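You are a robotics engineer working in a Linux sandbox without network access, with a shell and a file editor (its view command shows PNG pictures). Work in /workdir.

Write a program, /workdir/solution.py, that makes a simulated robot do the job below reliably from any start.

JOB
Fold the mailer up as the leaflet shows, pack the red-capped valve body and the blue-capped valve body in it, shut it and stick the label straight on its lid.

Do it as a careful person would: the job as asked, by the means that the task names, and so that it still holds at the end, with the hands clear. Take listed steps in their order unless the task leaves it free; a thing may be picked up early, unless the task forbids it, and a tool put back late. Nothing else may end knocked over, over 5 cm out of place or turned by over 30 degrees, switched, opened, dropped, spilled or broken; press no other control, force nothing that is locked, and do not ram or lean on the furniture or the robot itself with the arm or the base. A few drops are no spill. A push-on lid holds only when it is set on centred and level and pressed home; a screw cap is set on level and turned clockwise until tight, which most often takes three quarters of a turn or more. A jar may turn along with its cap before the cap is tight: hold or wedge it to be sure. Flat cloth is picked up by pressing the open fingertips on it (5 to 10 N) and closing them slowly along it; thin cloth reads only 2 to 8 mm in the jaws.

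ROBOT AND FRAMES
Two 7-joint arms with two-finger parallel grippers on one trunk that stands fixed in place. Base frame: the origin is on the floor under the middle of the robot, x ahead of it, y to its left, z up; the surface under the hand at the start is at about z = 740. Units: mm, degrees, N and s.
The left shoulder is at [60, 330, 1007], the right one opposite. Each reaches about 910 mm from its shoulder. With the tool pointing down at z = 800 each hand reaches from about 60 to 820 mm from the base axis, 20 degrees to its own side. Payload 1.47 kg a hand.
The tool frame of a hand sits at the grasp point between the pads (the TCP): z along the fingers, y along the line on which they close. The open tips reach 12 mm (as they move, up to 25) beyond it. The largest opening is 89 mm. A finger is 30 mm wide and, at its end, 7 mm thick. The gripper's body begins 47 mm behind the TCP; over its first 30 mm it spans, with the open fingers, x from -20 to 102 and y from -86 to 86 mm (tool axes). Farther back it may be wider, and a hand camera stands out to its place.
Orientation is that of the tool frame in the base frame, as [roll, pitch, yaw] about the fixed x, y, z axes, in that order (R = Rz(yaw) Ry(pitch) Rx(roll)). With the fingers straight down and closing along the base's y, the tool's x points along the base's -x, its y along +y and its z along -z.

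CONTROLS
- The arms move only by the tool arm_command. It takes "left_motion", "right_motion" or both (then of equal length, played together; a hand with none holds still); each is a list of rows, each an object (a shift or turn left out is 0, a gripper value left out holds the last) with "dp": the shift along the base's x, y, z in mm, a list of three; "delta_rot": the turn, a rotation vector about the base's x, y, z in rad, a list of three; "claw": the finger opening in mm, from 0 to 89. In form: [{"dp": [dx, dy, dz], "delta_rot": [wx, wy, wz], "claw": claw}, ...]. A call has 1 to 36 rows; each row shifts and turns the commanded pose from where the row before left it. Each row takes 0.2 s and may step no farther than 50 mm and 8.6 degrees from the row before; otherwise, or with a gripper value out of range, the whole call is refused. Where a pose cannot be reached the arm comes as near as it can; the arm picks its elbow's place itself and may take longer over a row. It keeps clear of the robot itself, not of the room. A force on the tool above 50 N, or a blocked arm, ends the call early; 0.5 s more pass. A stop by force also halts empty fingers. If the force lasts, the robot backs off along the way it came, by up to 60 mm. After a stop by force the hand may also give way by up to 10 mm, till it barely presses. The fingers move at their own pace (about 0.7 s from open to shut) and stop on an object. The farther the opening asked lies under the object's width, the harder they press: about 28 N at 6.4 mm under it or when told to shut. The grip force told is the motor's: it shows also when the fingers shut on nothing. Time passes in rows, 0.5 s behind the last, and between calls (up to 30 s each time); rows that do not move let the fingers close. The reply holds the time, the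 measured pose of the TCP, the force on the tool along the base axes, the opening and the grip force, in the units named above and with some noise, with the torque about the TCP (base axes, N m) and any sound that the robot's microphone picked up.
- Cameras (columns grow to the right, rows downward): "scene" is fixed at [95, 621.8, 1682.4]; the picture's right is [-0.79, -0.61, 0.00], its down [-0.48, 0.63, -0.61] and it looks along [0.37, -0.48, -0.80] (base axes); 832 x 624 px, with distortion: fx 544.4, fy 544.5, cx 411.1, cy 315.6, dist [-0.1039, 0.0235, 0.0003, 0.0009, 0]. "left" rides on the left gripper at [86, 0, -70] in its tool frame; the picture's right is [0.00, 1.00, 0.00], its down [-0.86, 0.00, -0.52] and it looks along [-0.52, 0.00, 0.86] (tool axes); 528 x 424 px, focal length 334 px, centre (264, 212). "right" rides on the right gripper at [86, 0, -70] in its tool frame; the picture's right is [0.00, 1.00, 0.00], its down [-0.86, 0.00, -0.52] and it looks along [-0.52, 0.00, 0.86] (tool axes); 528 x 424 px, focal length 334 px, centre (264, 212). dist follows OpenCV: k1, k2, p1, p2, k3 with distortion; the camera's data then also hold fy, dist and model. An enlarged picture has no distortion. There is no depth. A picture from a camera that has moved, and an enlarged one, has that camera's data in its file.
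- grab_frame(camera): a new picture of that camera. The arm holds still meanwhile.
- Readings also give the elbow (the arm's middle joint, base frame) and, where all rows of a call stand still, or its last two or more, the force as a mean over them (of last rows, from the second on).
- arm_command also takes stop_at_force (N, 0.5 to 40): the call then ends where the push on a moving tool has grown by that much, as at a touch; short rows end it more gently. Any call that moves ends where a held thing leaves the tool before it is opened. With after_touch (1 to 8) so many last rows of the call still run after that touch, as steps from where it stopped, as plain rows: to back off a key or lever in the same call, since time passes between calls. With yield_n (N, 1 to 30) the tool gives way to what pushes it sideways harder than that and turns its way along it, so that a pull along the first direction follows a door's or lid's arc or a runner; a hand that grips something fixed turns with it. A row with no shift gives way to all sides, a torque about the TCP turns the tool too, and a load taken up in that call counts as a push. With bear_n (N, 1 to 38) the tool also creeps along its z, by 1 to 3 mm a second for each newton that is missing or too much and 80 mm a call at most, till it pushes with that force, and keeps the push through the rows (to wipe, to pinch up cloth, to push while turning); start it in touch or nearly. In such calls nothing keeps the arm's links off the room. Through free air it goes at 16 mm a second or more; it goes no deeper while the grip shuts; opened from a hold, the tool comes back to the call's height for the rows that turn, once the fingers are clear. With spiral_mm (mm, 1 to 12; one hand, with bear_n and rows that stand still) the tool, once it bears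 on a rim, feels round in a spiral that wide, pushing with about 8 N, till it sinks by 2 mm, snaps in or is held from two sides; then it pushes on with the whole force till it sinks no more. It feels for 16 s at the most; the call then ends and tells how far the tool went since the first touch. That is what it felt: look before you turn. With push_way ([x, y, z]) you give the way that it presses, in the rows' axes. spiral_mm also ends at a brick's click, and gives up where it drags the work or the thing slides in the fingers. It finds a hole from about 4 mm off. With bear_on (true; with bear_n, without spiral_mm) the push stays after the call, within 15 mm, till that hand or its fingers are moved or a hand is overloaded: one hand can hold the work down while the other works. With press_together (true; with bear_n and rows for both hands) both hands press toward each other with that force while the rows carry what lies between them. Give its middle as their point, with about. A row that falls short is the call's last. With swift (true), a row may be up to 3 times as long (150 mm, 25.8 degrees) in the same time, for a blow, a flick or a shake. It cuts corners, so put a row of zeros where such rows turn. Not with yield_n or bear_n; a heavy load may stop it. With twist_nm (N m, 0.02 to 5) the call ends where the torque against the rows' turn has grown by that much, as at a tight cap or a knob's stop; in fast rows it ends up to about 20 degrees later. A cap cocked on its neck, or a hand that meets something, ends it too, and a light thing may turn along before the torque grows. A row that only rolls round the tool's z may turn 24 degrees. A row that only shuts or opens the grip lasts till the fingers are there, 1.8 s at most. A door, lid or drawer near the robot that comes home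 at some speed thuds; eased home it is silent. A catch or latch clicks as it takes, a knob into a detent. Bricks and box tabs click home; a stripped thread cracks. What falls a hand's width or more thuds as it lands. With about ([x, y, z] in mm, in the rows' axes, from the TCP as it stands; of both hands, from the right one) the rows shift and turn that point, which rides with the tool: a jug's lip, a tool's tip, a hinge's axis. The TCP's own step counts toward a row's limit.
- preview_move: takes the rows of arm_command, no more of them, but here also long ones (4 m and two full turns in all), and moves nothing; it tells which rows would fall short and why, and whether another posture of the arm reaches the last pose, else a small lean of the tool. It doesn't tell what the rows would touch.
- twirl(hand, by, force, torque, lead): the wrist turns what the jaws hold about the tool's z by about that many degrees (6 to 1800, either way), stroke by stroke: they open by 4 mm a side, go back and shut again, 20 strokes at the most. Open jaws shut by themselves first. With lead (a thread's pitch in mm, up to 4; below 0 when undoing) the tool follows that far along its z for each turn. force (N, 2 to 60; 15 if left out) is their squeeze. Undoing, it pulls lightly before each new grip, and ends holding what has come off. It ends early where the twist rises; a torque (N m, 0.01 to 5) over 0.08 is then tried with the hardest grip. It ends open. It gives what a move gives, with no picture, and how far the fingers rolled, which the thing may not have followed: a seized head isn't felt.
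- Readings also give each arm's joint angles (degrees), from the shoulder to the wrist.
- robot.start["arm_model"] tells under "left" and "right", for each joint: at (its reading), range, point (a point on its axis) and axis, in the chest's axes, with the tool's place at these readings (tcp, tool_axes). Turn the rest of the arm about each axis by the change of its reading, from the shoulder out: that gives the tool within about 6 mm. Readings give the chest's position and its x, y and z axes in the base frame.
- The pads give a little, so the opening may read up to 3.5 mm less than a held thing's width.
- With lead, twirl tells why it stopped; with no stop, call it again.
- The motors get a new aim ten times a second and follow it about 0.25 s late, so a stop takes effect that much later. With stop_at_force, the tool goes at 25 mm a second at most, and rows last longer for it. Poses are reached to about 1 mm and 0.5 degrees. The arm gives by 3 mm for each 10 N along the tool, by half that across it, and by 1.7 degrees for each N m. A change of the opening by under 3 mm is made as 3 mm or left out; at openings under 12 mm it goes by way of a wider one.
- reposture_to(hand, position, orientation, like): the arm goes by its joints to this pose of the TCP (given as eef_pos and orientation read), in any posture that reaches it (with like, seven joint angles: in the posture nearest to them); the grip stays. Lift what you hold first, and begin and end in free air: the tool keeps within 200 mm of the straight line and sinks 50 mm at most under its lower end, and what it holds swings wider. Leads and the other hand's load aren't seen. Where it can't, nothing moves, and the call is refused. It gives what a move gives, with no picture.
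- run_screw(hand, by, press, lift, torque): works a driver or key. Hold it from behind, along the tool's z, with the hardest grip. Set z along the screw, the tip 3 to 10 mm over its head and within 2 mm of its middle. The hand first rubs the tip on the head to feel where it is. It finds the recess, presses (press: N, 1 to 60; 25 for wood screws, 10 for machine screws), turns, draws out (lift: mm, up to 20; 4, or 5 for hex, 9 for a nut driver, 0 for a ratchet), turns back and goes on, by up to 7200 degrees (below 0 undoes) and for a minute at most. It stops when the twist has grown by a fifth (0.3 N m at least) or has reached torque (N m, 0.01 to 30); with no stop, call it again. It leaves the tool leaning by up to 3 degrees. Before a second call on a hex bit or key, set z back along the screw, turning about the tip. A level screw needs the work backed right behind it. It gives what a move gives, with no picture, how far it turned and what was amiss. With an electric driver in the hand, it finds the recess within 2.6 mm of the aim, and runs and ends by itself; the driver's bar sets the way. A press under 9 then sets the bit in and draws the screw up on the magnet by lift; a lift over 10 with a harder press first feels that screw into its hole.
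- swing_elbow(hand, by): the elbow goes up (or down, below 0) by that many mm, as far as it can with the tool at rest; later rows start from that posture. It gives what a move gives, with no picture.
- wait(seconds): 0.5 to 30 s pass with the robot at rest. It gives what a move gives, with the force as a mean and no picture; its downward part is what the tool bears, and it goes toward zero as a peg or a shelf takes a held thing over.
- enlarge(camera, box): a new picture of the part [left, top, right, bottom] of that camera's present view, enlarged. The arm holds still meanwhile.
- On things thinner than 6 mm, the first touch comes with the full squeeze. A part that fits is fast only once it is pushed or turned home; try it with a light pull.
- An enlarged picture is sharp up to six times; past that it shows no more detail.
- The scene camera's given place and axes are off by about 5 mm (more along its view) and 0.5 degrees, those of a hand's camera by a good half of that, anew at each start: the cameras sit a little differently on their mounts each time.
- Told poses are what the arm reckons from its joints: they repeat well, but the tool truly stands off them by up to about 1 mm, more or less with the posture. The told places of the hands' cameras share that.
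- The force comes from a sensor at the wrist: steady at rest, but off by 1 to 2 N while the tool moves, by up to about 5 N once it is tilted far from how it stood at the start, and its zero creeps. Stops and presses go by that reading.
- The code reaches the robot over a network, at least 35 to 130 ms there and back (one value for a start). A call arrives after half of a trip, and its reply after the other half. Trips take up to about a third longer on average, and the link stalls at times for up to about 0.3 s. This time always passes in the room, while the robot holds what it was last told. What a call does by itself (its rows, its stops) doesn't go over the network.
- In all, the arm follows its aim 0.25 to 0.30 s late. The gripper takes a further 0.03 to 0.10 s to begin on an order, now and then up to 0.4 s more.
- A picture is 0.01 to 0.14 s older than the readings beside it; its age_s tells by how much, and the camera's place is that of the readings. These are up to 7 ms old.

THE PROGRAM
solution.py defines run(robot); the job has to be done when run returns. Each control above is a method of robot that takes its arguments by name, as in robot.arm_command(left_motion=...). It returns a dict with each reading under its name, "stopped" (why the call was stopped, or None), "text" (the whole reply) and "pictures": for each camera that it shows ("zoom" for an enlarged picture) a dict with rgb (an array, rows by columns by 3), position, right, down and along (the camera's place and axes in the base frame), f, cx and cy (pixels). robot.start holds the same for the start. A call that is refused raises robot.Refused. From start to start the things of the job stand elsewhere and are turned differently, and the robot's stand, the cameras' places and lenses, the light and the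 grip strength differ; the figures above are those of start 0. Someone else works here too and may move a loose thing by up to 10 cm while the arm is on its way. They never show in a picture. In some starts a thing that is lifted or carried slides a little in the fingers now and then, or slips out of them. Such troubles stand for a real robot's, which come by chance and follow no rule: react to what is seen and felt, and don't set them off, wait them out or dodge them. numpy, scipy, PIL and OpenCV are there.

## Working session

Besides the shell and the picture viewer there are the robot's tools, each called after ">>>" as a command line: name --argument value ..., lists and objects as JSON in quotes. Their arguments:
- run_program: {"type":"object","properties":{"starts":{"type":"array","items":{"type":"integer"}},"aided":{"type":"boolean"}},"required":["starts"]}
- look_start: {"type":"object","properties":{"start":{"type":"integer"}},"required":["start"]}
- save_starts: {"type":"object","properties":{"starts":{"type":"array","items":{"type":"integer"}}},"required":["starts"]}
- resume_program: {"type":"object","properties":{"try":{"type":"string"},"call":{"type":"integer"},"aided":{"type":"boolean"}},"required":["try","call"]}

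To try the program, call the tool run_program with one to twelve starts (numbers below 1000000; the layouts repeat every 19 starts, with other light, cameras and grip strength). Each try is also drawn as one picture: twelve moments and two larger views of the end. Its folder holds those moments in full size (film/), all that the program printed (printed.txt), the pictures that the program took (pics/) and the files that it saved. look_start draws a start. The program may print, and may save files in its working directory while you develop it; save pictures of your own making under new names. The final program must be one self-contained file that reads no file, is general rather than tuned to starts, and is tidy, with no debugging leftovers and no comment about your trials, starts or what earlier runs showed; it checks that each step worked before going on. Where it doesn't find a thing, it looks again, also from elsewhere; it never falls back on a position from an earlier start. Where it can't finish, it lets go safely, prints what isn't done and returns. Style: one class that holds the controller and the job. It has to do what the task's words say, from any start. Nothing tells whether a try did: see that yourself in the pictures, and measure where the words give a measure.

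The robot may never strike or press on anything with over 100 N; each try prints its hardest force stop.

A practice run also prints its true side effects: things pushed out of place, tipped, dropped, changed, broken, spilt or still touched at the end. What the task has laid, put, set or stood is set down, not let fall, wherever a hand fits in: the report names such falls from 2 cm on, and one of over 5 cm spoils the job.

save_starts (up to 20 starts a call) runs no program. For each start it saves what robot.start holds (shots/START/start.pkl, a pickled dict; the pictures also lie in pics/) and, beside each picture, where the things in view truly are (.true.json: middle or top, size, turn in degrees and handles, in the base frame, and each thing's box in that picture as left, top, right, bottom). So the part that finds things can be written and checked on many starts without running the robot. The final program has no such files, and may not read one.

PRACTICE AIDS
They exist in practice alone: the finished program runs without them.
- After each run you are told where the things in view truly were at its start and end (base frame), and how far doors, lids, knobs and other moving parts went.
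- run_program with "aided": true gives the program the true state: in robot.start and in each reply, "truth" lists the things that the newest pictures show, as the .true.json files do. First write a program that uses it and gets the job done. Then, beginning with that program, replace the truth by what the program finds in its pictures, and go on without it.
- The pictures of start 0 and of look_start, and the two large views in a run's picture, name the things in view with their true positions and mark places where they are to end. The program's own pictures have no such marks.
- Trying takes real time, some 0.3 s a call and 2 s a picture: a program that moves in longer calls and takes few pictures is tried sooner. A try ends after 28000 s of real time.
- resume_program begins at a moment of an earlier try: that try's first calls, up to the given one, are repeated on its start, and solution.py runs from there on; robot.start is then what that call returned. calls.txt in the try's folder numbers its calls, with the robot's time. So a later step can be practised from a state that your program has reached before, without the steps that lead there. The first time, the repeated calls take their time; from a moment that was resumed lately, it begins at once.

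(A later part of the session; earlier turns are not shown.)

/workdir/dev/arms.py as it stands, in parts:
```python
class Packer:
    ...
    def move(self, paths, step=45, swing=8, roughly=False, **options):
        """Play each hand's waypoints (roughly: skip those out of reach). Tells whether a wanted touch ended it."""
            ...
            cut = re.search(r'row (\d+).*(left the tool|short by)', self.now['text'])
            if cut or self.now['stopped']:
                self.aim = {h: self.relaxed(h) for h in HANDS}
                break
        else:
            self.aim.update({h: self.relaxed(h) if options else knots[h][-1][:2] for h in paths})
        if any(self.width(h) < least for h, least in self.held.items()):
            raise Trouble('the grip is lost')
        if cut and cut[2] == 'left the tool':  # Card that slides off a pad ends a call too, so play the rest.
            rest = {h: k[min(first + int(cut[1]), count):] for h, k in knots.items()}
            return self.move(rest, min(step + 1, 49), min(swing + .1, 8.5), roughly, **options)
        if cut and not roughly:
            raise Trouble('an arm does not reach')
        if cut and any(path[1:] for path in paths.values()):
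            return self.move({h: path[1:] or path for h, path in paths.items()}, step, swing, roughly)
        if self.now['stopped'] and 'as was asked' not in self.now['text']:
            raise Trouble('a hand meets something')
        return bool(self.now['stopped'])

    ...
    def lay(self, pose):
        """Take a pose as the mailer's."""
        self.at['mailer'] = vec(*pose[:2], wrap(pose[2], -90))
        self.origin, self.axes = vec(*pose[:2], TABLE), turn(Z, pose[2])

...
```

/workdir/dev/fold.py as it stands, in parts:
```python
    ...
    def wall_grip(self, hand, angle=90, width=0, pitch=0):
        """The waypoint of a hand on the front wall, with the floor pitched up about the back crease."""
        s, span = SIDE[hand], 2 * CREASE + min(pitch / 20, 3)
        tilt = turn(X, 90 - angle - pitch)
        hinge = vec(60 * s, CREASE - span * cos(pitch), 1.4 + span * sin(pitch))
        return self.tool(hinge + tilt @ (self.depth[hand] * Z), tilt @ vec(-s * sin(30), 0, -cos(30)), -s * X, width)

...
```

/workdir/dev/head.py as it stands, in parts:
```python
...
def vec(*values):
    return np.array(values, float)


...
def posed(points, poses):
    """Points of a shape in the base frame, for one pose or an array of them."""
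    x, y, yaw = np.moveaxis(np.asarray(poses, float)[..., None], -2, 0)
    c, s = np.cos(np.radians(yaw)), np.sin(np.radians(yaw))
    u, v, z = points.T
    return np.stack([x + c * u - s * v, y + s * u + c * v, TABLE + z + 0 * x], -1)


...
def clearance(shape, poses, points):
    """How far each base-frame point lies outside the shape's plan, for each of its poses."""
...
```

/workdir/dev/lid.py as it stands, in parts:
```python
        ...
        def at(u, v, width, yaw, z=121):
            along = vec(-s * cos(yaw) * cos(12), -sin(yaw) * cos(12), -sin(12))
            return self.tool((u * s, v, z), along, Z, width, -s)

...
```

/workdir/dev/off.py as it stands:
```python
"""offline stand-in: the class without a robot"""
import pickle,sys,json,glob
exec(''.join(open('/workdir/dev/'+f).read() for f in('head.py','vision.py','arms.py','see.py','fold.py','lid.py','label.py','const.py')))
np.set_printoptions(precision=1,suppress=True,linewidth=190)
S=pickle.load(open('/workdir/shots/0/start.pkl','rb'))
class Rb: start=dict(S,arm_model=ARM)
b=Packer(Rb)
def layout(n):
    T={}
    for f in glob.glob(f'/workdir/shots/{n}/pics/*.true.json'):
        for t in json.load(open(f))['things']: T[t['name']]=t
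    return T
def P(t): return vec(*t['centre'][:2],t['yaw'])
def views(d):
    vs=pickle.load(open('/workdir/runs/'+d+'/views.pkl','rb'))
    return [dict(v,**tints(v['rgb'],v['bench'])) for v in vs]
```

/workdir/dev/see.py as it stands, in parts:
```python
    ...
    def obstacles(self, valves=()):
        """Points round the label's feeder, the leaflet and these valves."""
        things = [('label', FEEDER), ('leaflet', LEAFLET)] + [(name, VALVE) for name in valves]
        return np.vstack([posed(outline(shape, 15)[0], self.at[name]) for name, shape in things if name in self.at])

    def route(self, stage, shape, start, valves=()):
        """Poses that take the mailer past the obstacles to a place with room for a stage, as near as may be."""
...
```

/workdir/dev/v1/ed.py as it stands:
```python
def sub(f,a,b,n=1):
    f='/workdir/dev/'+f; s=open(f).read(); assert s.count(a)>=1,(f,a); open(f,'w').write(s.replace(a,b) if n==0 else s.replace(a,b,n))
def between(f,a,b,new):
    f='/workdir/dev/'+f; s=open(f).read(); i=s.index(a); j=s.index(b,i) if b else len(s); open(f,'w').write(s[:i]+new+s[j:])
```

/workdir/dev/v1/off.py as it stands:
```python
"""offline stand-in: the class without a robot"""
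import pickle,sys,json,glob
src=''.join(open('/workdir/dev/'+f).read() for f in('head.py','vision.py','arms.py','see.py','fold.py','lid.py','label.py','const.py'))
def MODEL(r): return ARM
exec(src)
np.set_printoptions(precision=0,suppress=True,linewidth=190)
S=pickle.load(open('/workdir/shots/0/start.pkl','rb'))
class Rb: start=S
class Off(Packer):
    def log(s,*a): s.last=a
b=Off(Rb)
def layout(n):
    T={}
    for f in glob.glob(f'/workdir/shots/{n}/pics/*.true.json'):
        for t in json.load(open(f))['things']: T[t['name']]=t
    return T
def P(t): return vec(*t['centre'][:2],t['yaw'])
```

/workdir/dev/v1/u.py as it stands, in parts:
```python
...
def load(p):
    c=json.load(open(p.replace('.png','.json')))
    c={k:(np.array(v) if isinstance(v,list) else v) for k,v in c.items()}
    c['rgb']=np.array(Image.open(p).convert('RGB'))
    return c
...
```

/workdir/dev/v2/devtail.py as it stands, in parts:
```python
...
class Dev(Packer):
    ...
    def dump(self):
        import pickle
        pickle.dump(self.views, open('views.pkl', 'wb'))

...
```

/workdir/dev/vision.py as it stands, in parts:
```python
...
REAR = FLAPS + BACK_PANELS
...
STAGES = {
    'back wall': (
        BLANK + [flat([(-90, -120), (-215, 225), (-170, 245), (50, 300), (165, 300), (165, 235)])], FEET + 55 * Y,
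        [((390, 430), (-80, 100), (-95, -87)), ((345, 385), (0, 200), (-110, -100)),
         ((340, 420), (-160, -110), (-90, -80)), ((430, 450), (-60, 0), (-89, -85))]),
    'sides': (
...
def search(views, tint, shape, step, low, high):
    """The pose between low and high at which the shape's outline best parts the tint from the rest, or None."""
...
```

```bash
cd /workdir && python3 - <<'E'
import pickle,glob,re
import numpy as np
E={}
for f in glob.glob('runs/0[78]*/state1.pkl'):
    s=pickle.load(open(f,'rb')); n=int(re.search(r'start(\d+)',f)[1])%19
    if 'edge' in s and s['edge'] is not None: E[n]=s
pickle.dump(E,open('dev/layouts.pkl','wb')); print(sorted(E))
E
cat > /tmp/a.py <<'E'
from off import *
E=pickle.load(open('/workdir/dev/layouts.pkl','rb'))
b.depth['left']=53
new=[((390, 430), (-80, 100), (-90, -87)), ((390, 430), (-20, 100), (-94, -91)), ((345, 370), (0, 200), (-110, -100)), ((370, 385), (0, 200), (-105, -100)),
         ((340, 400), (-160, -110), (-90, -80)), ((400, 420), (-160, -110), (-86, -80)), ((430, 450), (-60, 0), (-87, -85))]
new=[((390, 430), (-80, 100), (-90, -87)), ((345, 385), (50, 200), (-110, -100)), ((345, 400), (-20, 100), (-100, -90)),
         ((340, 420), (-160, -110), (-86, -80)), ((430, 450), (-60, 0), (-87, -85))]
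old=STAGES['back wall']
for n,s in sorted(E.items()):
    b.at=s['at']; b.edge=s['edge']; o=[]
    for regs in old[2],new:
        STAGES['back wall']=(*old[:2],regs)
        w=b.route('back wall',REAR,b.at['mailer']); g=w[-1]
        ob=b.obstacles(); b.lay(g); wp=b.wall_grip('left',0,0,130); 
        o.append('%s room %.0f way %.0f borne %.0f st %.0f'%(g.round(),clearance(old[0],g,ob).min(),clearance(REAR,w,ob).min(),posed(old[1],g)[:,0].min()-b.edge,np.linalg.norm(wp[0]-247*wp[1][:,2]-vec(60,330,1007))))
        b.at['mailer']=s['at']['mailer']=s.setdefault('m0',None) if False else pickle.load(open('/workdir/dev/layouts.pkl','rb'))[n]['at']['mailer']
    print(n,' | '.join(o))
E
dev/g /tmp/a.py
```

```text
[0, 1, 2, 3, 4, 5, 6, 7, 8, 9, 10, 11, 12, 13, 14, 15, 16, 17, 18]
0 [ 355.    0. -100.] room 42 way 33 borne 119 st 647 | [367. -20. -92.] room 43 way 30 borne 145 st 632
1 [450. -12. -85.] room 110 way 68 borne 26 st 677 | [450. -12. -85.] room 110 way 68 borne 26 st 677
2 [ 340. -120.  -90.] room 42 way 48 borne 150 st 628 | [ 340. -110.  -86.] room 45 way 53 borne 142 st 603
3 [ 358.   75. -110.] room 43 way 52 borne 131 st 663 | [ 358.   75. -110.] room 43 way 52 borne 131 st 663
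4 [ 365.    0. -102.] room 90 way 106 borne 130 st 666 | [ 361.  -16. -102.] room 96 way 110 borne 127 st 667
5 [ 345.   59. -100.] room 42 way 32 borne 59 st 622 | [357.  69. -89.] room 28 way 32 borne 88 st 590
6 [430. -68. -92.] room 47 way 36 borne 113 st 705 | [430. -68. -90.] room 58 way 37 borne 117 st 694
7 [430. -44. -95.] room 75 way 71 borne 102 st 710 | [450. -48. -87.] room 65 way 67 borne 125 st 694
8 [430. -44. -95.] room 90 way 86 borne 108 st 710 | [450. -36. -87.] room 95 way 90 borne 131 st 691
9 [450. -60. -85.] room 63 way 35 borne 224 st 687 | [450. -60. -85.] room 63 way 35 borne 224 st 687
10 [ 385.  176. -100.] room 47 way 42 borne 105 st 649 | [ 385.  177. -100.] room 47 way 42 borne 105 st 649
11 [430. -80. -95.] room 46 way 39 borne 158 st 721 | [420. -80. -90.] room 42 way 35 borne 157 st 688
12 [430.  64. -87.] room 46 way 20 borne 105 st 656 | [430.  64. -87.] room 46 way 20 borne 105 st 656
13 [ 345.   12. -110.] room 41 way 14 borne 117 st 671 | [ 355.   50. -110.] room 73 way 13 borne 127 st 668
14 [390. -20. -95.] room 63 way 63 borne 112 st 665 | [354. -21. -95.] room 89 way 99 borne 75 st 633
15 [ 385.    0. -108.] room 85 way 124 borne 89 st 704 | [ 400.  -20. -100.] room 85 way 122 borne 118 st 696
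16 [ 355.   94. -110.] room 41 way 21 borne 127 st 656 | [ 355.   96. -110.] room 40 way 20 borne 127 st 656
17 [390.  -8. -95.] room 41 way 20 borne 191 st 662 | [400.  -8. -98.] room 41 way 20 borne 196 st 682
18 [390. -32. -87.] room 113 way 143 borne 113 st 632 | [367. -20. -90.] room 117 way 155 borne 96 st 621
```

```bash
cd /workdir/dev && cat > /tmp/e.py <<'E'
from ed import *
between('arms.py', "        if cut and cut[2] == 'left the tool':", "        if cut and not roughly:", '''        if cut and re.search(r'left the tool|short by [0-5]\\.\\d mm and [0-2]\\.', self.now['text']):
            # Card that slides off a pad, or a row that only nearly gets there, ends a call too. Play the rest.
            rest = {h: k[first + int(cut[1]) + (cut[2] == 'short by'):] for h, k in knots.items()}
            return all(rest.values()) and self.move(rest, min(step + 1, 49), min(swing + .1, 8.5), roughly, **options)
''')
sub('vision.py', "(-80, 100), (-95, -87))", "(-80, 100), (-92, -87))")
sub('vision.py', "((340, 420), (-160, -110)", "((340, 405), (-160, -110)")
E
PYTHONPATH=. python3 /tmp/e.py; sed -n '/^    def move/,/^    def wait/p' arms.py | tail -20; cd ..; dev/b e7.py; python3 -m py_compile solution.py
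```

```text
            if cut or self.now['stopped']:
                self.aim = {h: self.relaxed(h) for h in HANDS}
                break
        else:
            self.aim.update({h: self.relaxed(h) if options else knots[h][-1][:2] for h in paths})
        if any(self.width(h) < least for h, least in self.held.items()):
            raise Trouble('the grip is lost')
        if cut and re.search(r'left the tool|short by [0-5]\.\d mm and [0-2]\.', self.now['text']):
            # Card that slides off a pad, or a row that only nearly gets there, ends a call too. Play the rest.
            rest = {h: k[first + int(cut[1]) + (cut[2] == 'short by'):] for h, k in knots.items()}
            return all(rest.values()) and self.move(rest, min(step + 1, 49), min(swing + .1, 8.5), roughly, **options)
        if cut and not roughly:
            raise Trouble('an arm does not reach')
        if cut and any(path[1:] for path in paths.values()):
            return self.move({h: path[1:] or path for h, path in paths.items()}, step, swing, roughly)
        if self.now['stopped'] and 'as was asked' not in self.now['text']:
            raise Trouble('a hand meets something')
        return bool(self.now['stopped'])

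    def wait(self, seconds):
```

```bash
cd /workdir && grep -H "RETRY" runs/07[1-6]_*/log.txt runs/08[23]_*/log.txt | cut -c6-110 | grep -v "start22\|082_start43\|start49\|082_start41" | head -20; W=120 dev/ps 43 1 1 083 | head -8;  W=120 dev/ps 43 7 7 083 | head -14
```

```text
072_start10/log.txt:443 RETRY rolling the right side over the tab does not go into its slot
072_start15/log.txt:110 RETRY raising the front wall a hand meets something
072_start16/log.txt:686 RETRY laying the label on an arm does not reach
072_start16/log.txt:714 RETRY laying the label on the label is not to be seen
072_start16/log.txt:742 RETRY laying the label on the label is not to be seen
072_start18/log.txt:84 RETRY raising the front wall a hand meets something
076_start23/log.txt:90 RETRY a hand meets something
076_start23/log.txt:132 RETRY a hand meets something
076_start23/log.txt:182 RETRY a hand meets something
076_start24/log.txt:114 RETRY a hand meets something
076_start34/log.txt:118 RETRY a hand meets something
083_start44/log.txt:406 RETRY the red valve is not in its place
083_start44/log.txt:462 RETRY the blue valve is not in its place
42 #### 1 raising the front wall
42 route back wall [345. 58.8 -100. ]
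42 route sides [430. 62.1 -96. ]
46 . take_valve l [-177.2 221.5 172.8] F [0 0 0] w 56.0 g 0
46 fit red [574.6 248.2 -20.9] 0.92 true [575.1 247.7 -21. ]
48 . take_valve l [-177.1 220.3 88.1] F [0 1 0] w 56.0 g 0
48 fit red [574.1 246.7 -20.9] 0.72 true [575.1 247.7 -21. ]
50 . take_valve l [-175.2 219. 36. ] F [0 0 0] w 56.0 g 0
389 #### 7 packing the red valve
398 fit card [432.2 64.1 -95.4] 0.6 true [432. 63. -95.]
404 . take_valve l [-362.1 133.5 173.3] F [0 0 0] w 55.6 g 0
404 fit red [599.8 412.1 -20.6] 0.86 true [600.1 410.7 -21. ]
405 . take_valve l [-362.1 134.6 88.5] F [0 0 0] w 55.6 g 0
405 fit red [599.4 410. -20.8] 0.59 true [600.1 410.7 -21. ]
407 . take_valve l [-359.9 133.6 36. ] F [0 0 0] w 55.6 g 0
408 . take_valve l [-360. 133.7 33.5] F [-1 0 0] w 30.8 g 28
415 . set_down l [43.3 15.4 44.7] F [-1 0 -2] w 30.8 g 28
417 . set_down l [43.3 15.7 36.7] F [0 0 -2] w 30.8 g 27
419 . set_down l [43. 16.2 165.4] F [-1 0 0] w 43.5 g 0
419 fit red [449. 21.2 -94.7] 0.64 true [444.5 20. -95. ]
419 end 432,63,741/-95/0 bw=62 fw=90 lwt=81 riw=99 rwt=80
```

>>> run_program --starts '[49,50,51,52,53,54,55,56]' --aided true

```text
start 49: the program ran to its end; ended at 188 s after 107 calls; force stops 1, the hardest at 50 N; side effects: none; picture: runs/084_start49/film.png
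truly, at the start (base frame, mm): mailer middle [482.0, -99.0, 741.0], turned -107.0 degrees; red-capped valve body middle [360.0, 103.0, 767.0], turned 153.0 degrees; mailer inside top [486.0, -100.0, 743.0], turned -107.0 degrees; blue-capped valve body middle [550.0, 362.0, 767.0], turned -97.0 degrees; label middle [486.0, -442.0, 815.0], turned -115.0 degrees; mailer right back ear middle [523.0, -243.0, 741.0], turned to 0.0 degrees (shut 90.0, open 0.0); mailer right outer wall middle [438.0, -239.0, 741.0], turned to -0.0 degrees (shut 90.0, open 0.0); mailer right wall top middle [426.0, -278.0, 741.0], turned to 0.0 degrees (shut 90.0, open 0.0); mailer right inner wall middle [414.0, -316.0, 741.0], turned to 0.0 degrees (shut 90.0, open 0.0); mailer right lid wing middle [602.0, -267.0, 741.0], turned to 0.0 degrees (shut 90.0, open 0.0); mailer right front ear middle [366.0, -194.0, 741.0], turned to -0.0 degrees (shut 90.0, open 0.0); mailer back wall middle [562.0, -124.0, 741.0], turned to -0.0 degrees (shut 90.0, open 0.0); label feeder middle [529.0, -462.0, 777.0], turned -115.0 degrees; mailer lid middle [641.0, -149.0, 741.0], turned to -0.0 degrees (shut 90.0, open 0.0); mailer front wall middle [402.0, -74.0, 741.0], turned to -0.0 degrees (shut 90.0, open 0.0); mailer tuck flap middle [716.0, -172.0, 741.0], turned to -0.0 degrees (shut 90.0, open 0.0)
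truly, at the end (base frame, mm): mailer middle [486.0, -101.0, 742.0], turned -106.0 degrees; red-capped valve body middle [410.0, 361.0, 767.0], turned 153.0 degrees; mailer inside top [490.0, -102.0, 743.0], turned -106.0 degrees; blue-capped valve body middle [550.0, 362.0, 767.0], turned -97.0 degrees; label middle [486.0, -442.0, 815.0], turned -115.0 degrees; mailer right front ear middle [386.0, -204.0, 769.0], turned to 0.0 degrees (shut 90.0, open 0.0); mailer right wall top middle [436.0, -281.0, 742.0], turned to -0.0 degrees (shut 90.0, open 0.0); mailer right inner wall middle [425.0, -320.0, 742.0], turned to -0.0 degrees (shut 90.0, open 0.0); mailer right outer wall middle [447.0, -242.0, 742.0], turned to 0.3 degrees (shut 90.0, open 0.0); label feeder middle [529.0, -462.0, 777.0], turned -115.0 degrees; mailer right back ear middle [532.0, -244.0, 742.0], turned to 0.0 degrees (shut 90.0, open 0.0); mailer left front ear middle [453.0, 38.0, 769.0], turned to 0.0 degrees (shut 90.0, open 0.0); mailer left inner wall middle [546.0, 117.0, 742.0], turned to -0.0 degrees (shut 90.0, open 0.0); mailer right lid wing middle [611.0, -265.0, 742.0], turned to 0.0 degrees (shut 90.0, open 0.0); mailer front wall middle [418.0, -83.0, 770.0], turned to 50.7 degrees (shut 90.0, open 0.0); mailer left wall top middle [536.0, 79.0, 742.0], turned to -0.0 degrees (shut 90.0, open 0.0)
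truly, parts that move: mailer right back ear turns from 90 (shut) to 0 (open) degrees: 0 at the start, 0 to 0 on the way, 0 at the end; mailer right outer wall turns from 90 (shut) to 0 (open) degrees: -0 at the start, -0 to 0.3 on the way, 0.3 at the end; mailer right wall top turns from 90 (shut) to 0 (open) degrees: 0 at the start, 0 to 0 on the way, -0 at the end; mailer right inner wall turns from 90 (shut) to 0 (open) degrees: 0 at the start, 0 to 0 on the way, -0 at the end; mailer right lid wing turns from 90 (shut) to 0 (open) degrees: 0 at the start, 0 to 0 on the way, 0 at the end; mailer right front ear turns from 90 (shut) to 0 (open) degrees: -0 at the start, -0 to -0 on the way, 0 at the end; mailer back wall turns from 90 (shut) to 0 (open) degrees: -0 at the start, -0.1 to 0.1 on the way, -0.1 at the end; mailer lid turns from 90 (shut) to 0 (open) degrees: -0 at the start, -0.1 to -0 on the way, -0 at the end
Trouble in raising the front wall: a hand meets something.
Trouble in raising the front wall: the mailer has moved.
Trouble in raising the front wall: the mailer has moved.
NOT DONE raising the front wall

start 50: the program ran to its end; ended at 762 s after 415 calls; force stops 0; side effects: none; picture: runs/084_start50/film.png
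truly, at the start (base frame, mm): mailer middle [552.0, 5.0, 741.0], turned -50.0 degrees; red-capped valve body middle [660.0, 279.0, 767.0], turned 125.0 degrees; mailer inside top [555.0, 8.0, 743.0], turned -50.0 degrees; blue-capped valve body middle [417.0, 263.0, 767.0], turned 13.0 degrees; label middle [435.0, -315.0, 815.0], turned -74.0 degrees; mailer left lid wing middle [598.0, 206.0, 741.0], turned to 0.0 degrees (shut 90.0, open 0.0); mailer left back ear middle [534.0, 154.0, 741.0], turned to 0.0 degrees (shut 90.0, open 0.0); label feeder middle [481.0, -302.0, 777.0], turned -74.0 degrees; mailer left inner wall middle [406.0, 178.0, 741.0], turned to 0.0 degrees (shut 90.0, open 0.0); mailer left wall top middle [431.0, 148.0, 741.0], turned to 0.0 degrees (shut 90.0, open 0.0); mailer front wall middle [488.0, -49.0, 741.0], turned to -0.0 degrees (shut 90.0, open 0.0); mailer right front ear middle [570.0, -144.0, 741.0], turned to -0.0 degrees (shut 90.0, open 0.0); mailer left outer wall middle [458.0, 117.0, 741.0], turned to -0.0 degrees (shut 90.0, open 0.0); mailer lid middle [679.0, 113.0, 741.0], turned to -0.0 degrees (shut 90.0, open 0.0); mailer tuck flap middle [739.0, 163.0, 741.0], turned to -0.0 degrees (shut 90.0, open 0.0); mailer back wall middle [616.0, 59.0, 741.0], turned to -0.0 degrees (shut 90.0, open 0.0)
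truly, at the end (base frame, mm): mailer middle [459.0, 118.0, 741.0], turned -88.0 degrees; label middle [460.0, 95.0, 817.0], turned -88.0 degrees; mailer left wall top middle [456.0, 224.0, 817.0], turned to 82.8 degrees (shut 90.0, open 0.0); mailer left lid wing middle [459.0, 215.0, 788.0], turned to 90.9 degrees (shut 90.0, open 0.0); mailer left outer wall middle [456.0, 227.0, 779.0], turned to 89.7 degrees (shut 90.0, open 0.0); mailer left inner wall middle [456.0, 220.0, 781.0], turned to 96.7 degrees (shut 90.0, open 0.0); label feeder middle [481.0, -302.0, 777.0], turned -74.0 degrees; mailer lid middle [459.0, 119.0, 815.0], turned to 91.5 degrees (shut 90.0, open 0.0); mailer tuck flap middle [415.0, 117.0, 778.0], turned to 88.2 degrees (shut 90.0, open 0.0); mailer front wall middle [412.0, 117.0, 779.0], turned to 89.3 degrees (shut 90.0, open 0.0); mailer back wall middle [505.0, 120.0, 779.0], turned to 91.0 degrees (shut 90.0, open 0.0); mailer right wall top middle [462.0, 13.0, 817.0], turned to 82.2 degrees (shut 90.0, open 0.0); mailer right inner wall middle [462.0, 17.0, 781.0], turned to 97.2 degrees (shut 90.0, open 0.0); mailer right outer wall middle [462.0, 10.0, 779.0], turned to 89.7 degrees (shut 90.0, open 0.0)
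truly, parts that move: mailer left lid wing turns from 90 (shut) to 0 (open) degrees: 0 at the start, 0 to 157.1 on the way, 90.9 at the end; mailer left back ear turns from 90 (shut) to 0 (open) degrees: 0 at the start, 0 to 134.1 on the way, 89.4 at the end; mailer left inner wall turns from 90 (shut) to 0 (open) degrees: 0 at the start, 0 to 110 on the way, 96.7 at the end; mailer left wall top turns from 90 (shut) to 0 (open) degrees: 0 at the start, 0 to 100.1 on the way, 82.8 at the end; mailer front wall turns from 90 (shut) to 0 (open) degrees: -0 at the start, -0 to 103.8 on the way, 89.3 at the end; mailer right front ear turns from 90 (shut) to 0 (open) degrees: -0 at the start, -0 to 148.3 on the way, 89.4 at the end; mailer left outer wall turns from 90 (shut) to 0 (open) degrees: -0 at the start, -0.3 to 90.3 on the way, 89.7 at the end; mailer lid turns from 90 (shut) to 0 (open) degrees: -0 at the start, -1.8 to 91.5 on the way, 91.5 at the end

start 51: the program ran to its end; ended at 379 s after 228 calls; force stops 0; side effects: none; picture: runs/084_start51/film.png
truly, at the start (base frame, mm): mailer middle [360.0, -38.0, 741.0], turned -115.0 degrees; red-capped valve body middle [324.0, 338.0, 767.0], turned 155.0 degrees; mailer inside top [364.0, -40.0, 743.0], turned -115.0 degrees; blue-capped valve body middle [398.0, 478.0, 767.0], turned 72.0 degrees; mailer back wall middle [436.0, -74.0, 741.0], turned to -0.0 degrees (shut 90.0, open 0.0); mailer lid middle [511.0, -109.0, 741.0], turned to -0.0 degrees (shut 90.0, open 0.0); mailer right back ear middle [382.0, -187.0, 741.0], turned to 0.0 degrees (shut 90.0, open 0.0); mailer right lid wing middle [457.0, -220.0, 741.0], turned to 0.0 degrees (shut 90.0, open 0.0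); mailer tuck flap middle [582.0, -142.0, 741.0], turned to -0.0 degrees (shut 90.0, open 0.0); mailer left back ear middle [488.0, 41.0, 741.0], turned to 0.0 degrees (shut 90.0, open 0.0); mailer left lid wing middle [562.0, 4.0, 741.0], turned to 0.0 degrees (shut 90.0, open 0.0); mailer left inner wall middle [456.0, 167.0, 741.0], turned to 0.0 degrees (shut 90.0, open 0.0); mailer left outer wall middle [422.0, 94.0, 741.0], turned to -0.0 degrees (shut 90.0, open 0.0); mailer front wall middle [284.0, -3.0, 741.0], turned to -0.0 degrees (shut 90.0, open 0.0); label feeder middle [372.0, -323.0, 777.0], turned -68.0 degrees; mailer left wall top middle [439.0, 131.0, 741.0], turned to 0.0 degrees (shut 90.0, open 0.0)
truly, at the end (base frame, mm): mailer middle [464.0, 100.0, 741.0], turned -89.0 degrees; red-capped valve body middle [305.0, 472.0, 767.0], turned 156.0 degrees; mailer inside top [468.0, 100.0, 743.0], turned -89.0 degrees; blue-capped valve body middle [398.0, 478.0, 767.0], turned 72.0 degrees; label middle [328.0, -341.0, 815.0], turned -68.0 degrees; mailer left lid wing middle [562.0, 226.0, 847.0], turned to 0.0 degrees (shut 90.0, open 0.0); label feeder middle [372.0, -323.0, 777.0], turned -68.0 degrees; mailer left front ear middle [406.0, 206.0, 782.0], turned to 84.0 degrees (shut 90.0, open 0.0); mailer tuck flap middle [600.0, 103.0, 919.0], turned to 0.1 degrees (shut 90.0, open 0.0); mailer left back ear middle [507.0, 210.0, 783.0], turned to 77.9 degrees (shut 90.0, open 0.0); mailer left wall top middle [461.0, 287.0, 742.0], turned to -0.0 degrees (shut 90.0, open 0.0); mailer left inner wall middle [460.0, 327.0, 742.0], turned to -0.0 degrees (shut 90.0, open 0.0); mailer lid middle [565.0, 102.0, 848.0], turned to 1.5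 degrees (shut 90.0, open 0.0); mailer left outer wall middle [461.0, 246.0, 742.0], turned to 0.0 degrees (shut 90.0, open 0.0); mailer right inner wall middle [468.0, -125.0, 759.0], turned to 0.1 degrees (shut 90.0, open 0.0); mailer front wall middle [392.0, 99.0, 769.0], turned to 46.7 degrees (shut 90.0, open 0.0)
truly, parts that move: mailer back wall turns from 90 (shut) to 0 (open) degrees: -0 at the start, -0 to 125.4 on the way, 62.1 at the end; mailer lid turns from 90 (shut) to 0 (open) degrees: -0 at the start, -0 to 1.9 on the way, 1.5 at the end; mailer right back ear turns from 90 (shut) to 0 (open) degrees: 0 at the start, 0 to 129.3 on the way, 73.6 at the end; mailer right lid wing turns from 90 (shut) to 0 (open) degrees: 0 at the start, 0 to 0.1 on the way, 0.1 at the end; mailer tuck flap turns from 90 (shut) to 0 (open) degrees: -0 at the start, -0 to 0.4 on the way, 0.1 at the end; mailer left back ear turns from 90 (shut) to 0 (open) degrees: 0 at the start, 0 to 135.6 on the way, 77.9 at the end; mailer left lid wing turns from 90 (shut) to 0 (open) degrees: 0 at the start, 0 to 0 on the way, 0 at the end; mailer left inner wall turns from 90 (shut) to 0 (open) degrees: 0 at the start, -0.1 to 0 on the way, -0 at the end
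Trouble in rolling the left side over: the tab does not go into its slot.
Trouble in rolling the left side over: the front wall is not in the fingers.
Trouble in rolling the left side over: the front wall is not in the fingers.
NOT DONE rolling the left side over

start 52: the program ran to its end; ended at 708 s after 402 calls; force stops 0; side effects: none; picture: runs/084_start52/film.png
truly, at the start (base frame, mm): mailer middle [355.0, -22.0, 741.0], turned -95.0 degrees; red-capped valve body middle [683.0, 243.0, 767.0], turned 95.0 degrees; mailer inside top [359.0, -22.0, 743.0], turned -95.0 degrees; blue-capped valve body middle [594.0, 139.0, 767.0], turned -16.0 degrees; label middle [601.0, -363.0, 815.0], turned -101.0 degrees; mailer left inner wall middle [376.0, 204.0, 741.0], turned to 0.0 degrees (shut 90.0, open 0.0); mailer left wall top middle [372.0, 165.0, 741.0], turned to 0.0 degrees (shut 90.0, open 0.0); mailer left outer wall middle [368.0, 124.0, 741.0], turned to -0.0 degrees (shut 90.0, open 0.0); mailer left back ear middle [448.0, 96.0, 741.0], turned to 0.0 degrees (shut 90.0, open 0.0); mailer left lid wing middle [530.0, 87.0, 741.0], turned to 0.0 degrees (shut 90.0, open 0.0); mailer left front ear middle [284.0, 111.0, 741.0], turned to -0.0 degrees (shut 90.0, open 0.0); mailer right back ear middle [425.0, -154.0, 741.0], turned to 0.0 degrees (shut 90.0, open 0.0); mailer right outer wall middle [342.0, -167.0, 741.0], turned to -0.0 degrees (shut 90.0, open 0.0); mailer right wall top middle [338.0, -208.0, 741.0], turned to 0.0 degrees (shut 90.0, open 0.0); mailer right lid wing middle [508.0, -160.0, 741.0], turned to 0.0 degrees (shut 90.0, open 0.0); mailer right inner wall middle [334.0, -247.0, 741.0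], turned to 0.0 degrees (shut 90.0, open 0.0)
truly, at the end (base frame, mm): mailer middle [458.0, 70.0, 741.0], turned -88.0 degrees; label middle [457.0, 47.0, 817.0], turned -88.0 degrees; mailer left wall top middle [454.0, 175.0, 817.0], turned to 82.5 degrees (shut 90.0, open 0.0); mailer left lid wing middle [458.0, 166.0, 788.0], turned to 91.7 degrees (shut 90.0, open 0.0); mailer left outer wall middle [454.0, 179.0, 779.0], turned to 89.7 degrees (shut 90.0, open 0.0); mailer left inner wall middle [455.0, 171.0, 781.0], turned to 96.9 degrees (shut 90.0, open 0.0); mailer lid middle [458.0, 70.0, 815.0], turned to 91.5 degrees (shut 90.0, open 0.0); mailer right wall top middle [461.0, -35.0, 817.0], turned to 81.9 degrees (shut 90.0, open 0.0); mailer back wall middle [504.0, 72.0, 779.0], turned to 91.0 degrees (shut 90.0, open 0.0); mailer tuck flap middle [414.0, 69.0, 778.0], turned to 88.2 degrees (shut 90.0, open 0.0); mailer front wall middle [411.0, 69.0, 779.0], turned to 89.3 degrees (shut 90.0, open 0.0); label feeder middle [649.0, -372.0, 777.0], turned -101.0 degrees; mailer right outer wall middle [462.0, -38.0, 779.0], turned to 89.7 degrees (shut 90.0, open 0.0); mailer right inner wall middle [461.0, -31.0, 781.0], turned to 97.5 degrees (shut 90.0, open 0.0)
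truly, parts that move: mailer left inner wall turns from 90 (shut) to 0 (open) degrees: 0 at the start, 0 to 109.1 on the way, 96.9 at the end; mailer left wall top turns from 90 (shut) to 0 (open) degrees: 0 at the start, 0 to 100.6 on the way, 82.5 at the end; mailer left outer wall turns from 90 (shut) to 0 (open) degrees: -0 at the start, -0.2 to 90.3 on the way, 89.7 at the end; mailer left back ear turns from 90 (shut) to 0 (open) degrees: 0 at the start, 0 to 131.7 on the way, 89.4 at the end; mailer left lid wing turns from 90 (shut) to 0 (open) degrees: 0 at the start, 0 to 157.9 on the way, 91.7 at the end; mailer left front ear turns from 90 (shut) to 0 (open) degrees: -0 at the start, -0 to 148.6 on the way, 89.4 at the end; mailer right back ear turns from 90 (shut) to 0 (open) degrees: 0 at the start, 0 to 132.6 on the way, 89.4 at the end; mailer right outer wall turns from 90 (shut) to 0 (open) degrees: -0 at the start, -0.4 to 90.3 on the way, 89.7 at the end

start 53: the program ran to its end; ended at 723 s after 414 calls; force stops 0; side effects: none; picture: runs/084_start53/film.png
truly, at the start (base frame, mm): mailer middle [418.0, -15.0, 741.0], turned -107.0 degrees; red-capped valve body middle [353.0, 327.0, 767.0], turned -128.0 degrees; mailer inside top [422.0, -16.0, 743.0], turned -107.0 degrees; blue-capped valve body middle [555.0, 299.0, 767.0], turned 30.0 degrees; label middle [525.0, -447.0, 815.0], turned -53.0 degrees; mailer left inner wall middle [486.0, 201.0, 741.0], turned to 0.0 degrees (shut 90.0, open 0.0); mailer left wall top middle [474.0, 163.0, 741.0], turned to 0.0 degrees (shut 90.0, open 0.0); mailer left front ear middle [377.0, 129.0, 741.0], turned to -0.0 degrees (shut 90.0, open 0.0); mailer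 left outer wall middle [462.0, 124.0, 741.0], turned to -0.0 degrees (shut 90.0, open 0.0); mailer left back ear middle [534.0, 80.0, 741.0], turned to 0.0 degrees (shut 90.0, open 0.0); mailer right back ear middle [460.0, -159.0, 741.0], turned to 0.0 degrees (shut 90.0, open 0.0); mailer right outer wall middle [375.0, -154.0, 741.0], turned to -0.0 degrees (shut 90.0, open 0.0); mailer right wall top middle [363.0, -193.0, 741.0], turned to 0.0 degrees (shut 90.0, open 0.0); mailer right inner wall middle [351.0, -231.0, 741.0], turned to 0.0 degrees (shut 90.0, open 0.0); mailer front wall middle [338.0, 10.0, 741.0], turned to -0.0 degrees (shut 90.0, open 0.0); mailer right lid wing middle [539.0, -183.0, 741.0], turned to 0.0 degrees (shut 90.0, open 0.0)
truly, at the end (base frame, mm): mailer middle [458.0, -13.0, 741.0], turned -88.0 degrees; label middle [459.0, -35.0, 816.0], turned -88.0 degrees; mailer right wall top middle [462.0, -118.0, 817.0], turned to 82.5 degrees (shut 90.0, open 0.0); mailer left wall top middle [455.0, 92.0, 817.0], turned to 82.7 degrees (shut 90.0, open 0.0); mailer right outer wall middle [462.0, -121.0, 779.0], turned to 89.7 degrees (shut 90.0, open 0.0); mailer right lid wing middle [464.0, -109.0, 788.0], turned to 92.0 degrees (shut 90.0, open 0.0); mailer right inner wall middle [461.0, -114.0, 781.0], turned to 96.9 degrees (shut 90.0, open 0.0); label feeder middle [564.0, -418.0, 777.0], turned -53.0 degrees; mailer left outer wall middle [455.0, 95.0, 779.0], turned to 89.7 degrees (shut 90.0, open 0.0); mailer left lid wing middle [458.0, 83.0, 788.0], turned to 92.3 degrees (shut 90.0, open 0.0); mailer left inner wall middle [455.0, 88.0, 781.0], turned to 96.7 degrees (shut 90.0, open 0.0); mailer lid middle [458.0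, -13.0, 815.0], turned to 91.5 degrees (shut 90.0, open 0.0); mailer front wall middle [411.0, -15.0, 779.0], turned to 89.3 degrees (shut 90.0, open 0.0); mailer tuck flap middle [414.0, -14.0, 778.0], turned to 88.2 degrees (shut 90.0, open 0.0); mailer back wall middle [504.0, -12.0, 779.0], turned to 91.0 degrees (shut 90.0, open 0.0); leaflet middle [831.0, 363.0, 873.0], turned -87.0 degrees
truly, parts that move: mailer left inner wall turns from 90 (shut) to 0 (open) degrees: 0 at the start, -0.1 to 108.9 on the way, 96.7 at the end; mailer left wall top turns from 90 (shut) to 0 (open) degrees: 0 at the start, -0.1 to 100.7 on the way, 82.7 at the end; mailer left front ear turns from 90 (shut) to 0 (open) degrees: -0 at the start, -0 to 149.9 on the way, 89.4 at the end; mailer left outer wall turns from 90 (shut) to 0 (open) degrees: -0 at the start, -0.2 to 90.3 on the way, 89.7 at the end; mailer left back ear turns from 90 (shut) to 0 (open) degrees: 0 at the start, 0 to 132.9 on the way, 89.4 at the end; mailer right back ear turns from 90 (shut) to 0 (open) degrees: 0 at the start, 0 to 132.8 on the way, 89.4 at the end; mailer right outer wall turns from 90 (shut) to 0 (open) degrees: -0 at the start, -0.5 to 90.3 on the way, 89.7 at the end; mailer right wall top turns from 90 (shut) to 0 (open) degrees: 0 at the start, 0 to 99.5 on the way, 82.5 at the end

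start 54: the program ran to its end; ended at 191 s after 109 calls; force stops 3, the hardest at 50 N; side effects: none; picture: runs/084_start54/film.png
truly, at the start (base frame, mm): mailer middle [519.0, 95.0, 741.0], turned 173.0 degrees; red-capped valve body middle [316.0, 402.0, 767.0], turned -33.0 degrees; mailer inside top [519.0, 91.0, 743.0], turned 173.0 degrees; blue-capped valve body middle [519.0, 336.0, 767.0], turned -143.0 degrees; label middle [340.0, -405.0, 815.0], turned -113.0 degrees; mailer lid middle [500.0, -71.0, 741.0], turned to -0.0 degrees (shut 90.0, open 0.0); mailer tuck flap middle [490.0, -149.0, 741.0], turned to -0.0 degrees (shut 90.0, open 0.0); mailer right lid wing middle [377.0, -54.0, 741.0], turned to 0.0 degrees (shut 90.0, open 0.0); mailer right front ear middle [405.0, 191.0, 741.0], turned to -0.0 degrees (shut 90.0, open 0.0); mailer back wall middle [509.0, 11.0, 741.0], turned to -0.0 degrees (shut 90.0, open 0.0); mailer front wall middle [529.0, 178.0, 741.0], turned to -0.0 degrees (shut 90.0, open 0.0); mailer right back ear middle [385.0, 28.0, 741.0], turned to 0.0 degrees (shut 90.0, open 0.0); mailer left lid wing middle [623.0, -84.0, 741.0], turned to 0.0 degrees (shut 90.0, open 0.0); mailer right outer wall middle [374.0, 112.0, 741.0], turned to -0.0 degrees (shut 90.0, open 0.0); mailer left back ear middle [634.0, -2.0, 741.0], turned to 0.0 degrees (shut 90.0, open 0.0); mailer right wall top middle [334.0, 117.0, 741.0], turned to 0.0 degrees (shut 90.0, open 0.0)
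truly, at the end (base frame, mm): mailer middle [523.0, 100.0, 741.0], turned 173.0 degrees; red-capped valve body middle [294.0, 461.0, 767.0], turned -33.0 degrees; mailer inside top [523.0, 96.0, 743.0], turned 173.0 degrees; blue-capped valve body middle [523.0, 480.0, 767.0], turned -143.0 degrees; label middle [340.0, -405.0, 815.0], turned -113.0 degrees; label feeder middle [384.0, -423.0, 777.0], turned -113.0 degrees; mailer right front ear middle [409.0, 197.0, 742.0], turned to 0.3 degrees (shut 90.0, open 0.0); mailer front wall middle [534.0, 183.0, 742.0], turned to 0.2 degrees (shut 90.0, open 0.0); mailer tuck flap middle [493.0, -144.0, 741.0], turned to 0.0 degrees (shut 90.0, open 0.0); mailer right outer wall middle [379.0, 118.0, 742.0], turned to 0.1 degrees (shut 90.0, open 0.0); mailer right wall top middle [338.0, 123.0, 742.0], turned to -0.0 degrees (shut 90.0, open 0.0); mailer right inner wall middle [298.0, 127.0, 742.0], turned to -0.1 degrees (shut 90.0, open 0.0); mailer lid middle [503.0, -66.0, 742.0], turned to -0.0 degrees (shut 90.0, open 0.0); mailer left front ear middle [658.0, 166.0, 742.0], turned to 0.2 degrees (shut 90.0, open 0.0); leaflet middle [771.0, 394.0, 873.0], turned -88.0 degrees; mailer right lid wing middle [380.0, -49.0, 742.0], turned to 0.2 degrees (shut 90.0, open 0.0)
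truly, parts that move: mailer lid turns from 90 (shut) to 0 (open) degrees: -0 at the start, -0 to -0 on the way, -0 at the end; mailer tuck flap turns from 90 (shut) to 0 (open) degrees: -0 at the start, -0 to -0 on the way, 0 at the end; mailer right lid wing turns from 90 (shut) to 0 (open) degrees: 0 at the start, 0 to 0.2 on the way, 0.2 at the end; mailer right front ear turns from 90 (shut) to 0 (open) degrees: -0 at the start, -0 to 0.3 on the way, 0.3 at the end; mailer back wall turns from 90 (shut) to 0 (open) degrees: -0 at the start, -0 to -0 on the way, 0 at the end; mailer front wall turns from 90 (shut) to 0 (open) degrees: -0 at the start, -0 to 0.2 on the way, 0.2 at the end; mailer right back ear turns from 90 (shut) to 0 (open) degrees: 0 at the start, 0 to 0.4 on the way, 0.4 at the end; mailer left lid wing turns from 90 (shut) to 0 (open) degrees: 0 at the start, 0 to 0 on the way, 0 at the end
Trouble in raising the front wall: a hand meets something.
Trouble in raising the front wall: a hand meets something.
Trouble in raising the front wall: a hand meets something.
NOT DONE raising the front wall

start 55: the program ran to its end; ended at 750 s after 434 calls; force stops 0; side effects: none; picture: runs/084_start55/film.png
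truly, at the start (base frame, mm): mailer middle [456.0, -32.0, 741.0], turned -99.0 degrees; red-capped valve body middle [529.0, 365.0, 767.0], turned -135.0 degrees; mailer inside top [460.0, -33.0, 743.0], turned -99.0 degrees; blue-capped valve body middle [360.0, 231.0, 767.0], turned -44.0 degrees; label middle [357.0, -398.0, 815.0], turned -69.0 degrees; mailer left wall top middle [484.0, 153.0, 741.0], turned to 0.0 degrees (shut 90.0, open 0.0); mailer left inner wall middle [490.0, 192.0, 741.0], turned to 0.0 degrees (shut 90.0, open 0.0); mailer left front ear middle [393.0, 104.0, 741.0], turned to -0.0 degrees (shut 90.0, open 0.0); mailer left outer wall middle [478.0, 112.0, 741.0], turned to -0.0 degrees (shut 90.0, open 0.0); mailer right outer wall middle [434.0, -176.0, 741.0], turned to -0.0 degrees (shut 90.0, open 0.0); mailer right wall top middle [428.0, -217.0, 741.0], turned to 0.0 degrees (shut 90.0, open 0.0); mailer right inner wall middle [422.0, -256.0, 741.0], turned to 0.0 degrees (shut 90.0, open 0.0); mailer right front ear middle [356.0, -144.0, 741.0], turned to -0.0 degrees (shut 90.0, open 0.0); mailer right back ear middle [519.0, -168.0, 741.0], turned to 0.0 degrees (shut 90.0, open 0.0); mailer left back ear middle [556.0, 80.0, 741.0], turned to 0.0 degrees (shut 90.0, open 0.0); label feeder middle [402.0, -381.0, 777.0], turned -69.0 degrees
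truly, at the end (base frame, mm): mailer middle [459.0, 71.0, 741.0], turned -89.0 degrees; red-capped valve body middle [462.0, 30.0, 770.0], turned -89.0 degrees; mailer inside top [463.0, 71.0, 743.0], turned -89.0 degrees; label middle [457.0, 50.0, 816.0], turned -89.0 degrees; mailer left wall top middle [457.0, 176.0, 817.0], turned to 83.2 degrees (shut 90.0, open 0.0); label feeder middle [402.0, -381.0, 777.0], turned -69.0 degrees; mailer left lid wing middle [460.0, 167.0, 788.0], turned to 91.9 degrees (shut 90.0, open 0.0); mailer left outer wall middle [457.0, 179.0, 779.0], turned to 89.7 degrees (shut 90.0, open 0.0); mailer left inner wall middle [457.0, 172.0, 781.0], turned to 96.2 degrees (shut 90.0, open 0.0); mailer left front ear middle [430.0, 175.0, 778.0], turned to 89.4 degrees (shut 90.0, open 0.0); mailer left back ear middle [482.0, 176.0, 777.0], turned to 89.4 degrees (shut 90.0, open 0.0); mailer lid middle [459.0, 71.0, 815.0], turned to 91.5 degrees (shut 90.0, open 0.0); mailer right wall top middle [461.0, -34.0, 817.0], turned to 82.6 degrees (shut 90.0, open 0.0); mailer tuck flap middle [415.0, 70.0, 778.0], turned to 88.2 degrees (shut 90.0, open 0.0); mailer front wall middle [412.0, 70.0, 779.0], turned to 89.3 degrees (shut 90.0, open 0.0); mailer back wall middle [505.0, 72.0, 779.0], turned to 91.0 degrees (shut 90.0, open 0.0)
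truly, parts that move: mailer left wall top turns from 90 (shut) to 0 (open) degrees: 0 at the start, 0 to 100.7 on the way, 83.2 at the end; mailer left inner wall turns from 90 (shut) to 0 (open) degrees: 0 at the start, 0 to 109.6 on the way, 96.2 at the end; mailer left front ear turns from 90 (shut) to 0 (open) degrees: -0 at the start, -0 to 149 on the way, 89.4 at the end; mailer left outer wall turns from 90 (shut) to 0 (open) degrees: -0 at the start, -0.2 to 90.3 on the way, 89.7 at the end; mailer right outer wall turns from 90 (shut) to 0 (open) degrees: -0 at the start, -0.4 to 90.3 on the way, 89.7 at the end; mailer right wall top turns from 90 (shut) to 0 (open) degrees: 0 at the start, 0 to 99.4 on the way, 82.6 at the end; mailer right inner wall turns from 90 (shut) to 0 (open) degrees: 0 at the start, 0 to 109.5 on the way, 96.8 at the end; mailer right front ear turns from 90 (shut) to 0 (open) degrees: -0 at the start, -0 to 150.4 on the way, 89.4 at the end
Trouble in carrying the red valve: the grip is lost.
Trouble in packing the red valve: the red valve is not in its place.

start 56: the program ran to its end; ended at 667 s after 389 calls; force stops 0; side effects: none; picture: runs/084_start56/film.png
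truly, at the start (base frame, mm): mailer middle [368.0, -30.0, 741.0], turned -88.0 degrees; red-capped valve body middle [390.0, 453.0, 767.0], turned -5.0 degrees; mailer inside top [372.0, -30.0, 743.0], turned -88.0 degrees; blue-capped valve body middle [645.0, 329.0, 767.0], turned -21.0 degrees; label middle [651.0, -379.0, 815.0], turned -72.0 degrees; mailer right lid wing middle [536.0, -150.0, 741.0], turned to 0.0 degrees (shut 90.0, open 0.0); mailer right back ear middle [453.0, -154.0, 741.0], turned to 0.0 degrees (shut 90.0, open 0.0); mailer lid middle [534.0, -26.0, 741.0], turned to -0.0 degrees (shut 90.0, open 0.0); mailer right outer wall middle [372.0, -176.0, 741.0], turned to -0.0 degrees (shut 90.0, open 0.0); mailer right wall top middle [373.0, -217.0, 741.0], turned to 0.0 degrees (shut 90.0, open 0.0); mailer right inner wall middle [374.0, -257.0, 741.0], turned to 0.0 degrees (shut 90.0, open 0.0); mailer tuck flap middle [613.0, -24.0, 741.0], turned to -0.0 degrees (shut 90.0, open 0.0); mailer back wall middle [452.0, -28.0, 741.0], turned to -0.0 degrees (shut 90.0, open 0.0); label feeder middle [697.0, -364.0, 777.0], turned -72.0 degrees; mailer right front ear middle [289.0, -158.0, 741.0], turned to -0.0 degrees (shut 90.0, open 0.0); mailer left inner wall middle [362.0, 196.0, 741.0], turned to 0.0 degrees (shut 90.0, open 0.0)
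truly, at the end (base frame, mm): mailer middle [458.0, -27.0, 741.0], turned -89.0 degrees; label middle [455.0, -48.0, 816.0], turned -90.0 degrees; mailer right wall top middle [459.0, -132.0, 817.0], turned to 82.3 degrees (shut 90.0, open 0.0); mailer right outer wall middle [459.0, -136.0, 779.0], turned to 89.7 degrees (shut 90.0, open 0.0); mailer right lid wing middle [462.0, -123.0, 788.0], turned to 92.5 degrees (shut 90.0, open 0.0); mailer left wall top middle [456.0, 78.0, 817.0], turned to 82.8 degrees (shut 90.0, open 0.0); mailer right inner wall middle [459.0, -129.0, 781.0], turned to 97.1 degrees (shut 90.0, open 0.0); mailer left outer wall middle [456.0, 81.0, 779.0], turned to 89.7 degrees (shut 90.0, open 0.0); mailer left lid wing middle [459.0, 70.0, 788.0], turned to 89.2 degrees (shut 90.0, open 0.0); mailer left inner wall middle [456.0, 74.0, 781.0], turned to 96.6 degrees (shut 90.0, open 0.0); mailer lid middle [458.0, -27.0, 815.0], turned to 91.5 degrees (shut 90.0, open 0.0); mailer front wall middle [411.0, -28.0, 779.0], turned to 89.3 degrees (shut 90.0, open 0.0); mailer tuck flap middle [414.0, -28.0, 778.0], turned to 88.2 degrees (shut 90.0, open 0.0); mailer back wall middle [503.0, -26.0, 779.0], turned to 91.0 degrees (shut 90.0, open 0.0); label feeder middle [697.0, -364.0, 777.0], turned -72.0 degrees
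truly, parts that move: mailer right lid wing turns from 90 (shut) to 0 (open) degrees: 0 at the start, 0 to 159.8 on the way, 92.5 at the end; mailer right back ear turns from 90 (shut) to 0 (open) degrees: 0 at the start, 0 to 132.5 on the way, 89.4 at the end; mailer lid turns from 90 (shut) to 0 (open) degrees: -0 at the start, -0.4 to 91.5 on the way, 91.5 at the end; mailer right outer wall turns from 90 (shut) to 0 (open) degrees: -0 at the start, -0.2 to 90.3 on the way, 89.7 at the end; mailer right wall top turns from 90 (shut) to 0 (open) degrees: 0 at the start, 0 to 99.5 on the way, 82.3 at the end; mailer right inner wall turns from 90 (shut) to 0 (open) degrees: 0 at the start, 0 to 109.6 on the way, 97.1 at the end; mailer tuck flap turns from 90 (shut) to 0 (open) degrees: -0 at the start, -0 to 122 on the way, 88.2 at the end; mailer back wall turns from 90 (shut) to 0 (open) degrees: -0 at the start, -0 to 125.4 on the way, 91 at the end
```

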